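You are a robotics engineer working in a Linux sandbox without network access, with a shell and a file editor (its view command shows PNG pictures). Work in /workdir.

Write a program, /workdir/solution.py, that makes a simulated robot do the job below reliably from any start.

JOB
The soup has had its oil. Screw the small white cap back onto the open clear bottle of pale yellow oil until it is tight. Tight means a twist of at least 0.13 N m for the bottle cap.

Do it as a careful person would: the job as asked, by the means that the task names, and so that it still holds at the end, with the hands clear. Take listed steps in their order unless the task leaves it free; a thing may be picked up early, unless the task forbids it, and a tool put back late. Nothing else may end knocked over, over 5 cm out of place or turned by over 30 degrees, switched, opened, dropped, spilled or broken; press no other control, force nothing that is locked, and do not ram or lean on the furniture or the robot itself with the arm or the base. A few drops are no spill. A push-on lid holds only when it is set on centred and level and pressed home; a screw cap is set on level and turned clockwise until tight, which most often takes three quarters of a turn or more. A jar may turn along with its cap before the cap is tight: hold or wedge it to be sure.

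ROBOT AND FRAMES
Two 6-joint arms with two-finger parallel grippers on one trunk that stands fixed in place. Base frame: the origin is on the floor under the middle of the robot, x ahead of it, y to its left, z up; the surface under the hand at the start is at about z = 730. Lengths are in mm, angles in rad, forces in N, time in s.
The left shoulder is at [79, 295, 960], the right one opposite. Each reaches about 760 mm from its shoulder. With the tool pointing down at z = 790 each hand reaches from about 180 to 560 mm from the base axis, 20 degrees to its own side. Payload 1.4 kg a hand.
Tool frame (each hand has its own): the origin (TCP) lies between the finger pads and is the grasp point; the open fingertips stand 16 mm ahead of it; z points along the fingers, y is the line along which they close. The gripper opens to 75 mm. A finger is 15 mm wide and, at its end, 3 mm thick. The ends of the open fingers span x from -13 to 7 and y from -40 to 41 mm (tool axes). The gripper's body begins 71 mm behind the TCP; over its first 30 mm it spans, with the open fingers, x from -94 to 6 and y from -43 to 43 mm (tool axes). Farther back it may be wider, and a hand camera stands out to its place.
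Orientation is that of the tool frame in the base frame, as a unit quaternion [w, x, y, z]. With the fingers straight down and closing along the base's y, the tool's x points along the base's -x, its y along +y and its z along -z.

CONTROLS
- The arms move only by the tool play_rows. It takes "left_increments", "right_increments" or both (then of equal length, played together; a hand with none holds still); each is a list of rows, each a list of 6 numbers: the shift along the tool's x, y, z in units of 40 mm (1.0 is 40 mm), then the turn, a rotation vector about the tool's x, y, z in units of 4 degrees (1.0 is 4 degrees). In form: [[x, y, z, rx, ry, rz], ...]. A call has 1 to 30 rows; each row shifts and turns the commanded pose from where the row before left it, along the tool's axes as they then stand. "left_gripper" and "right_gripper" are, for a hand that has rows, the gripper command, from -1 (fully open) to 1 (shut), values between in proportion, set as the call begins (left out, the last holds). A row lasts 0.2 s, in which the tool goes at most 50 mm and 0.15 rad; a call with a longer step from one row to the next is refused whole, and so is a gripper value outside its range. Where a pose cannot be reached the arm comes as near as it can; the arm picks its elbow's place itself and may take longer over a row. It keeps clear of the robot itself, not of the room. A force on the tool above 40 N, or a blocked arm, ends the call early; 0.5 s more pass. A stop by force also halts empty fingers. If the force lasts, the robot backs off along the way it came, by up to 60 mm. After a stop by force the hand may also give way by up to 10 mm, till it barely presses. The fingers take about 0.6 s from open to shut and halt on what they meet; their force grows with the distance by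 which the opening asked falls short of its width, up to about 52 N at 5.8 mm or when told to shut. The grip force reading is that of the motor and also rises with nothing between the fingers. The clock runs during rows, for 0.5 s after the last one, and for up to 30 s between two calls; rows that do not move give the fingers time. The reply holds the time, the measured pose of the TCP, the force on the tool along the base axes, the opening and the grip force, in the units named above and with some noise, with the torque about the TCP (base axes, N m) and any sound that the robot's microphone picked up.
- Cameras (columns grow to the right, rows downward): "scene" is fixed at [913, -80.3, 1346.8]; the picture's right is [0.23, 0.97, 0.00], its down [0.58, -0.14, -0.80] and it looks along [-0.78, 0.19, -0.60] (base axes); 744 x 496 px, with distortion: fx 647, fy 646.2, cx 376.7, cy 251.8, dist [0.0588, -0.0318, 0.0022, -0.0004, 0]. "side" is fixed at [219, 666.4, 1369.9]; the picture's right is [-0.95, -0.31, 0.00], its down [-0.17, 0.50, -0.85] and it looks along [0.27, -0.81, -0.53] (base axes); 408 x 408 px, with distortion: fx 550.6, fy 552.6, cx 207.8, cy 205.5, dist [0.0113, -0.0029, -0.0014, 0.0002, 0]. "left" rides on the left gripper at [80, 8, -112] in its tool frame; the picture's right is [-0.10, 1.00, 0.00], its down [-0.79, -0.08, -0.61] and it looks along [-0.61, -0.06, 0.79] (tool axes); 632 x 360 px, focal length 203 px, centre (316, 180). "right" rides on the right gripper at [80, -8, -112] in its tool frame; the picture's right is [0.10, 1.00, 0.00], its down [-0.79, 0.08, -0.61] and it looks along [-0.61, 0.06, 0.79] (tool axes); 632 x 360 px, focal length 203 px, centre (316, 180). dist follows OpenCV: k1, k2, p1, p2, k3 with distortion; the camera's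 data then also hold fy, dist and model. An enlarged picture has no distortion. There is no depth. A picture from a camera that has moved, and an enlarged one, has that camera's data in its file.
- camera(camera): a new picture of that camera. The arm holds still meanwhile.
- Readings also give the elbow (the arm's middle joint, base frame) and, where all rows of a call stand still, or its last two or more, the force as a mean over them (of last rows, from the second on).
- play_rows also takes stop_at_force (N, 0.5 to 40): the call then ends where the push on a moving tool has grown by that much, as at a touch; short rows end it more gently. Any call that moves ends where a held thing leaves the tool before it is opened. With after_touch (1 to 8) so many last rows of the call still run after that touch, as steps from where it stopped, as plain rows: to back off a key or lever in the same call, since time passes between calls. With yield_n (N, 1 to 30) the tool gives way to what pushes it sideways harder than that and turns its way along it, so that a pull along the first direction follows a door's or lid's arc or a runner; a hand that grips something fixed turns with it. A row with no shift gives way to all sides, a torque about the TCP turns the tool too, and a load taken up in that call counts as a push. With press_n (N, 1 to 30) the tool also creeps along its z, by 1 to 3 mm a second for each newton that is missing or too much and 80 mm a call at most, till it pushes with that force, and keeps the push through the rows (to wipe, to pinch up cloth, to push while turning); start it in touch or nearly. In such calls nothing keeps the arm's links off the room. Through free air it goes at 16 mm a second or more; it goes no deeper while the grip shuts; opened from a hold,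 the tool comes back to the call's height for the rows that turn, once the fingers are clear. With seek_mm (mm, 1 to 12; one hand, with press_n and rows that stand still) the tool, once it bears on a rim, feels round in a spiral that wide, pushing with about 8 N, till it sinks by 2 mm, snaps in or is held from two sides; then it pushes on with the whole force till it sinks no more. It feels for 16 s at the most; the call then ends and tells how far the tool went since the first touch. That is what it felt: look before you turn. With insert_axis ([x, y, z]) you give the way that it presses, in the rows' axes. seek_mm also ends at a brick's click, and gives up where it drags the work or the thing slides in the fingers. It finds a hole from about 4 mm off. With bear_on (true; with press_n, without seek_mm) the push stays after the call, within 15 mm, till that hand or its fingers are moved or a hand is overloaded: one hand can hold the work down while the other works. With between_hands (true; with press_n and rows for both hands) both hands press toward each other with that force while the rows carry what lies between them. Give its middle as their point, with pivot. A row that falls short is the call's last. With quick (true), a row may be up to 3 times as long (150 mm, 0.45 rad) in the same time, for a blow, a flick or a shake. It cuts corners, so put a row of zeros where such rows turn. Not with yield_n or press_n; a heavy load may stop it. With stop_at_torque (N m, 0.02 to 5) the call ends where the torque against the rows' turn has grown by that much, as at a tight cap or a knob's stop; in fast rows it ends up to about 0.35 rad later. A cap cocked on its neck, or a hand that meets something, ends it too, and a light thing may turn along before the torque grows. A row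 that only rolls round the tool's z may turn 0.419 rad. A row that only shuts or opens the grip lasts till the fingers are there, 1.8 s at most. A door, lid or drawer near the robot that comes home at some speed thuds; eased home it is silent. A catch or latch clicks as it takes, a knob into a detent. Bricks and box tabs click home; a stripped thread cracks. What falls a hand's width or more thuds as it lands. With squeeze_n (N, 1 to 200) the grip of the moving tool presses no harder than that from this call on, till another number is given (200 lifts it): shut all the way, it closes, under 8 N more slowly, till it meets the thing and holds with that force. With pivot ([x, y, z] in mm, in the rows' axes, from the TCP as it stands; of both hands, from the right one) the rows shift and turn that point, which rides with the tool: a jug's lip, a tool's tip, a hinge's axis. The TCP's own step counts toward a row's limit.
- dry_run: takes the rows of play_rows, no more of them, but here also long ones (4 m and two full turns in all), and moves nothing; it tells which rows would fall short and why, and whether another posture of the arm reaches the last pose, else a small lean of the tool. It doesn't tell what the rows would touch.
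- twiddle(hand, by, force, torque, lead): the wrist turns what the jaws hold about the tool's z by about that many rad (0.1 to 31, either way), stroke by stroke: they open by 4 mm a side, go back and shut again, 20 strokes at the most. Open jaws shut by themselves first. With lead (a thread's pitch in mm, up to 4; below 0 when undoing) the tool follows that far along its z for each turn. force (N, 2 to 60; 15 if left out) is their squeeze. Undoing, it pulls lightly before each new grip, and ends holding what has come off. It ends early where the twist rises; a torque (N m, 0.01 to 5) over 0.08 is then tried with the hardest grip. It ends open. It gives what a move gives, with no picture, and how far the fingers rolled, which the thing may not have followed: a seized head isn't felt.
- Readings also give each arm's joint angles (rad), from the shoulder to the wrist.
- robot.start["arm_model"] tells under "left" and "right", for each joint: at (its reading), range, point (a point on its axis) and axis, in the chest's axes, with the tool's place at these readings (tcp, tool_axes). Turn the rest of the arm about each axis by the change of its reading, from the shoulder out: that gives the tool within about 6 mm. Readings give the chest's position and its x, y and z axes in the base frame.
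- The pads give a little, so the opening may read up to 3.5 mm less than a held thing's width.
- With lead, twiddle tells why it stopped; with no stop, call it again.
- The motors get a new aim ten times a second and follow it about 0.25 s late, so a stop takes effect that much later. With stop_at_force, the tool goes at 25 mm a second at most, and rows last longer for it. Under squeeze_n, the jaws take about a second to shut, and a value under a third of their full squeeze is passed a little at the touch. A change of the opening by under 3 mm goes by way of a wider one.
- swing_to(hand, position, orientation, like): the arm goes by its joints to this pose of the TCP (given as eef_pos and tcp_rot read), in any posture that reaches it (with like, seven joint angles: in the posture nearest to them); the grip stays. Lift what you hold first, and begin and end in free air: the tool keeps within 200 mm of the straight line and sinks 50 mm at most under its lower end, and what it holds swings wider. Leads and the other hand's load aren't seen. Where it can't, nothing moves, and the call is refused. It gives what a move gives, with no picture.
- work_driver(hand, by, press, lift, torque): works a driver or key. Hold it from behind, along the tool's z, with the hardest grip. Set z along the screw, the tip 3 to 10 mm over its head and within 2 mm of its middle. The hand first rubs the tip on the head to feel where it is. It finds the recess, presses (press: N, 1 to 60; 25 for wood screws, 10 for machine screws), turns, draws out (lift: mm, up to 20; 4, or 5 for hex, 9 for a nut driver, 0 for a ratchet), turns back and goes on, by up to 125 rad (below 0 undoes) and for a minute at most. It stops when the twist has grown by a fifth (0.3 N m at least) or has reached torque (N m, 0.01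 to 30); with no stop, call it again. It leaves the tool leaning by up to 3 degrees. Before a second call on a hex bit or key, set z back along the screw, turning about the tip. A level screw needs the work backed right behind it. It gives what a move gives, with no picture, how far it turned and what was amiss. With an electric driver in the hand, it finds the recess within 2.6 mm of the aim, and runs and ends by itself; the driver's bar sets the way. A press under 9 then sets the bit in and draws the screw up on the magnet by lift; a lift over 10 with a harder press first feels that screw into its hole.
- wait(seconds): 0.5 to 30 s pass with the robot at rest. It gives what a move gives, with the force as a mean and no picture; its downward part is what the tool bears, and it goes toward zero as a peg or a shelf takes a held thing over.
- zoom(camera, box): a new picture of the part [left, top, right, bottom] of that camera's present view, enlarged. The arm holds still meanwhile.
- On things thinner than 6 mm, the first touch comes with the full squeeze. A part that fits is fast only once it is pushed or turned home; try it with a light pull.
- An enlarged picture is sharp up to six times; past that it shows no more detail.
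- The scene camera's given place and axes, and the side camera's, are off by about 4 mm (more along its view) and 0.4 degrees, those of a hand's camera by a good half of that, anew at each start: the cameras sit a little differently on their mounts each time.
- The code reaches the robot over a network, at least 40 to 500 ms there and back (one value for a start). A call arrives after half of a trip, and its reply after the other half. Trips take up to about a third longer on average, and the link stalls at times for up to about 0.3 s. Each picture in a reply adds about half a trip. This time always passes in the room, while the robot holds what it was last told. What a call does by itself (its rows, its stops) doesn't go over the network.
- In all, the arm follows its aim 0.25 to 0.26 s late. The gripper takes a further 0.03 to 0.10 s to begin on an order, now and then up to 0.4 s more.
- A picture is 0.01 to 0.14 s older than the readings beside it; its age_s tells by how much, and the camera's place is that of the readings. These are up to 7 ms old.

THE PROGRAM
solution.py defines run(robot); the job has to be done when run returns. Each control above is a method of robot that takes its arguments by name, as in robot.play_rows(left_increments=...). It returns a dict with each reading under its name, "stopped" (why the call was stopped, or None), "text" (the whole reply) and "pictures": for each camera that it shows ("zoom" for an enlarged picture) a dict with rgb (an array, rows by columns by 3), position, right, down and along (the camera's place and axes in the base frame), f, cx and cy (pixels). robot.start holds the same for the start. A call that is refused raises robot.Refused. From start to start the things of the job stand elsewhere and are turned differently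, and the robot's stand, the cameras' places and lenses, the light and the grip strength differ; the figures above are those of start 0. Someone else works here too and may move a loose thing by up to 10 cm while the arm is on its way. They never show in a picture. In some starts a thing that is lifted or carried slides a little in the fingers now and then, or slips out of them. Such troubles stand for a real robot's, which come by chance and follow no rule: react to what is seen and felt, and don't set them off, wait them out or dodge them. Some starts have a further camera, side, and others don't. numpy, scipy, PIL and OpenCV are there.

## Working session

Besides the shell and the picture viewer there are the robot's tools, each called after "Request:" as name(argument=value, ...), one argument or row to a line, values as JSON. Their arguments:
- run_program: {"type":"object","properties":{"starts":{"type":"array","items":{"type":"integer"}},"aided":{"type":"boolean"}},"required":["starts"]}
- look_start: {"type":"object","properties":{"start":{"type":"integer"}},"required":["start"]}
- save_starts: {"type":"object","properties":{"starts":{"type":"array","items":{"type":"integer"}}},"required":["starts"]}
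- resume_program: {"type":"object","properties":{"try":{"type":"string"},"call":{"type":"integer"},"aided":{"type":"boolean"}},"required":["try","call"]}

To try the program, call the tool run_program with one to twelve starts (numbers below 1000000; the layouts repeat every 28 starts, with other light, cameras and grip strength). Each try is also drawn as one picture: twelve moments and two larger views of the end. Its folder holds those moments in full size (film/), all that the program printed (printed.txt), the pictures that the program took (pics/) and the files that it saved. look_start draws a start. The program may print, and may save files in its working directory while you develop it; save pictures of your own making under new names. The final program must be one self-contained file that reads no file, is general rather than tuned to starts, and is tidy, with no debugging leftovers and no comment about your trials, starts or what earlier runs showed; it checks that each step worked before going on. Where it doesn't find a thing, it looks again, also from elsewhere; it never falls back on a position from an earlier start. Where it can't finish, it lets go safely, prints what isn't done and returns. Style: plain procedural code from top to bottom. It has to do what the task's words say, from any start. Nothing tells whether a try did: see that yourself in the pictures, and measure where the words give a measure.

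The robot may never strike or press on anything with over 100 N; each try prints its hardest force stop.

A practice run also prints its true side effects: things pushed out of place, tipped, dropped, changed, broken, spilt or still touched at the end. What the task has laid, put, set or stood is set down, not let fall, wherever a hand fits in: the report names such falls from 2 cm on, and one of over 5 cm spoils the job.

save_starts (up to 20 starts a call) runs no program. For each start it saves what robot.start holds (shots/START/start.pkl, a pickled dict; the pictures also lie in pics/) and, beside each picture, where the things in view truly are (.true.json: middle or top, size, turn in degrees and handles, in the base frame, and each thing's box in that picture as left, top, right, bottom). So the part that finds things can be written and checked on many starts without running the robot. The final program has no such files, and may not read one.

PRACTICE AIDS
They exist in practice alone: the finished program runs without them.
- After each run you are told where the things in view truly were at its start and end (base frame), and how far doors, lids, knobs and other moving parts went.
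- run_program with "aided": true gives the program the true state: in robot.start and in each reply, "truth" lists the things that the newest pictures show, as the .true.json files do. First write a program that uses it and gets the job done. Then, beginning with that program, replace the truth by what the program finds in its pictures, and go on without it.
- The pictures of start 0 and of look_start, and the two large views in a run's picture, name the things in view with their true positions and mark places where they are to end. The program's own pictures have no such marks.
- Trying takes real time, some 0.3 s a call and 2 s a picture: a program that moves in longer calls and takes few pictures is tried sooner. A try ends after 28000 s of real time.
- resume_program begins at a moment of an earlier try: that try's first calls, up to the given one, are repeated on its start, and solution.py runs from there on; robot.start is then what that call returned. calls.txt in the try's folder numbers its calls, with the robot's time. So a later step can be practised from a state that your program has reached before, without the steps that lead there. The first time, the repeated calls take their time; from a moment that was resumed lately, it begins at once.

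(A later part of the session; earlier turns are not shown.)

View /workdir/v/b.png

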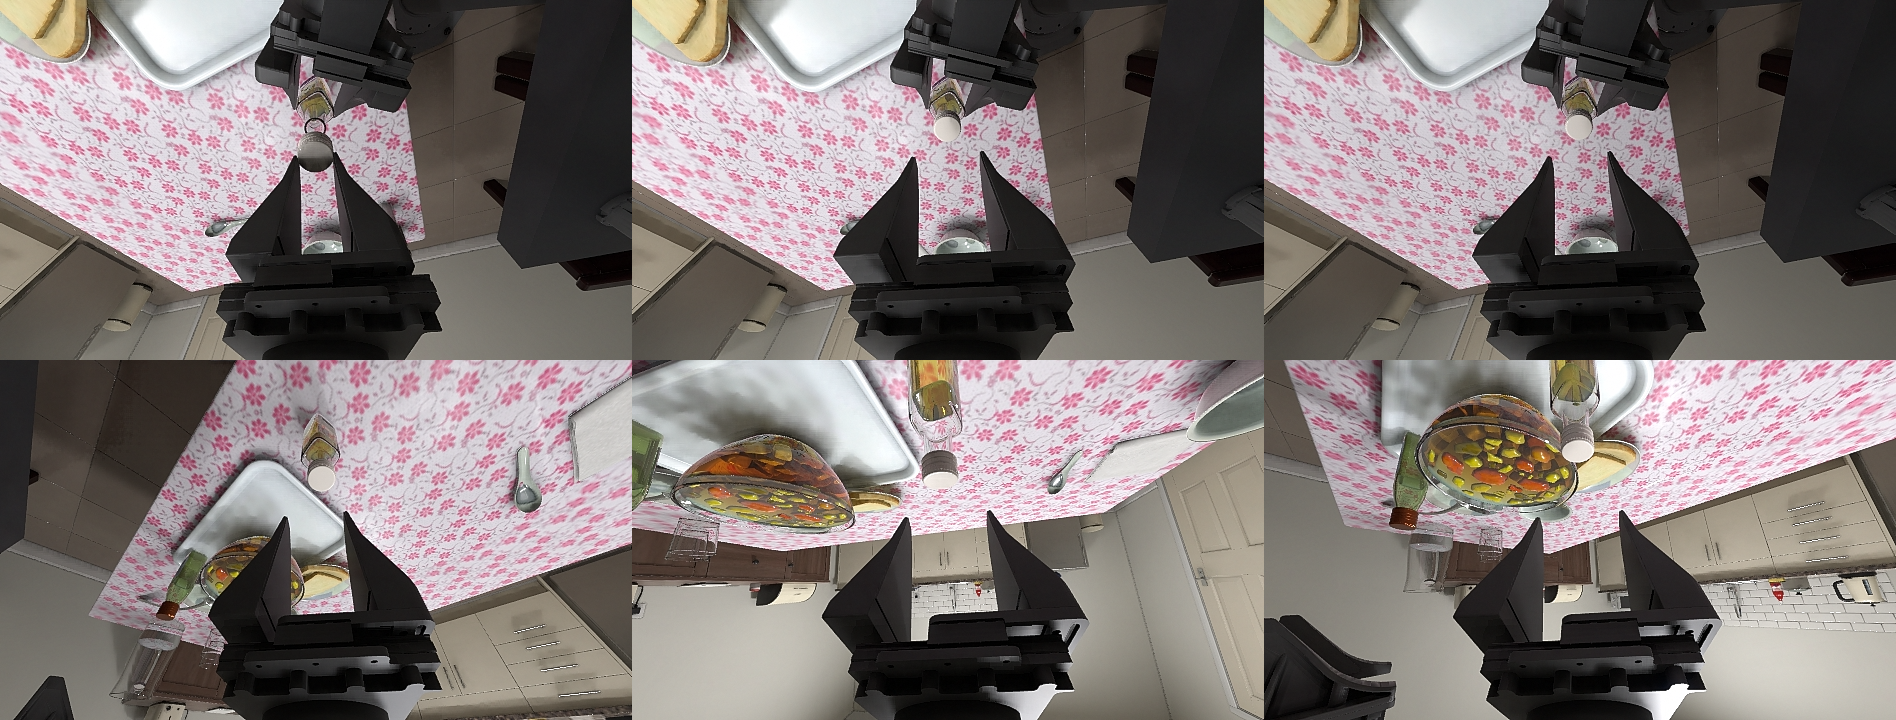

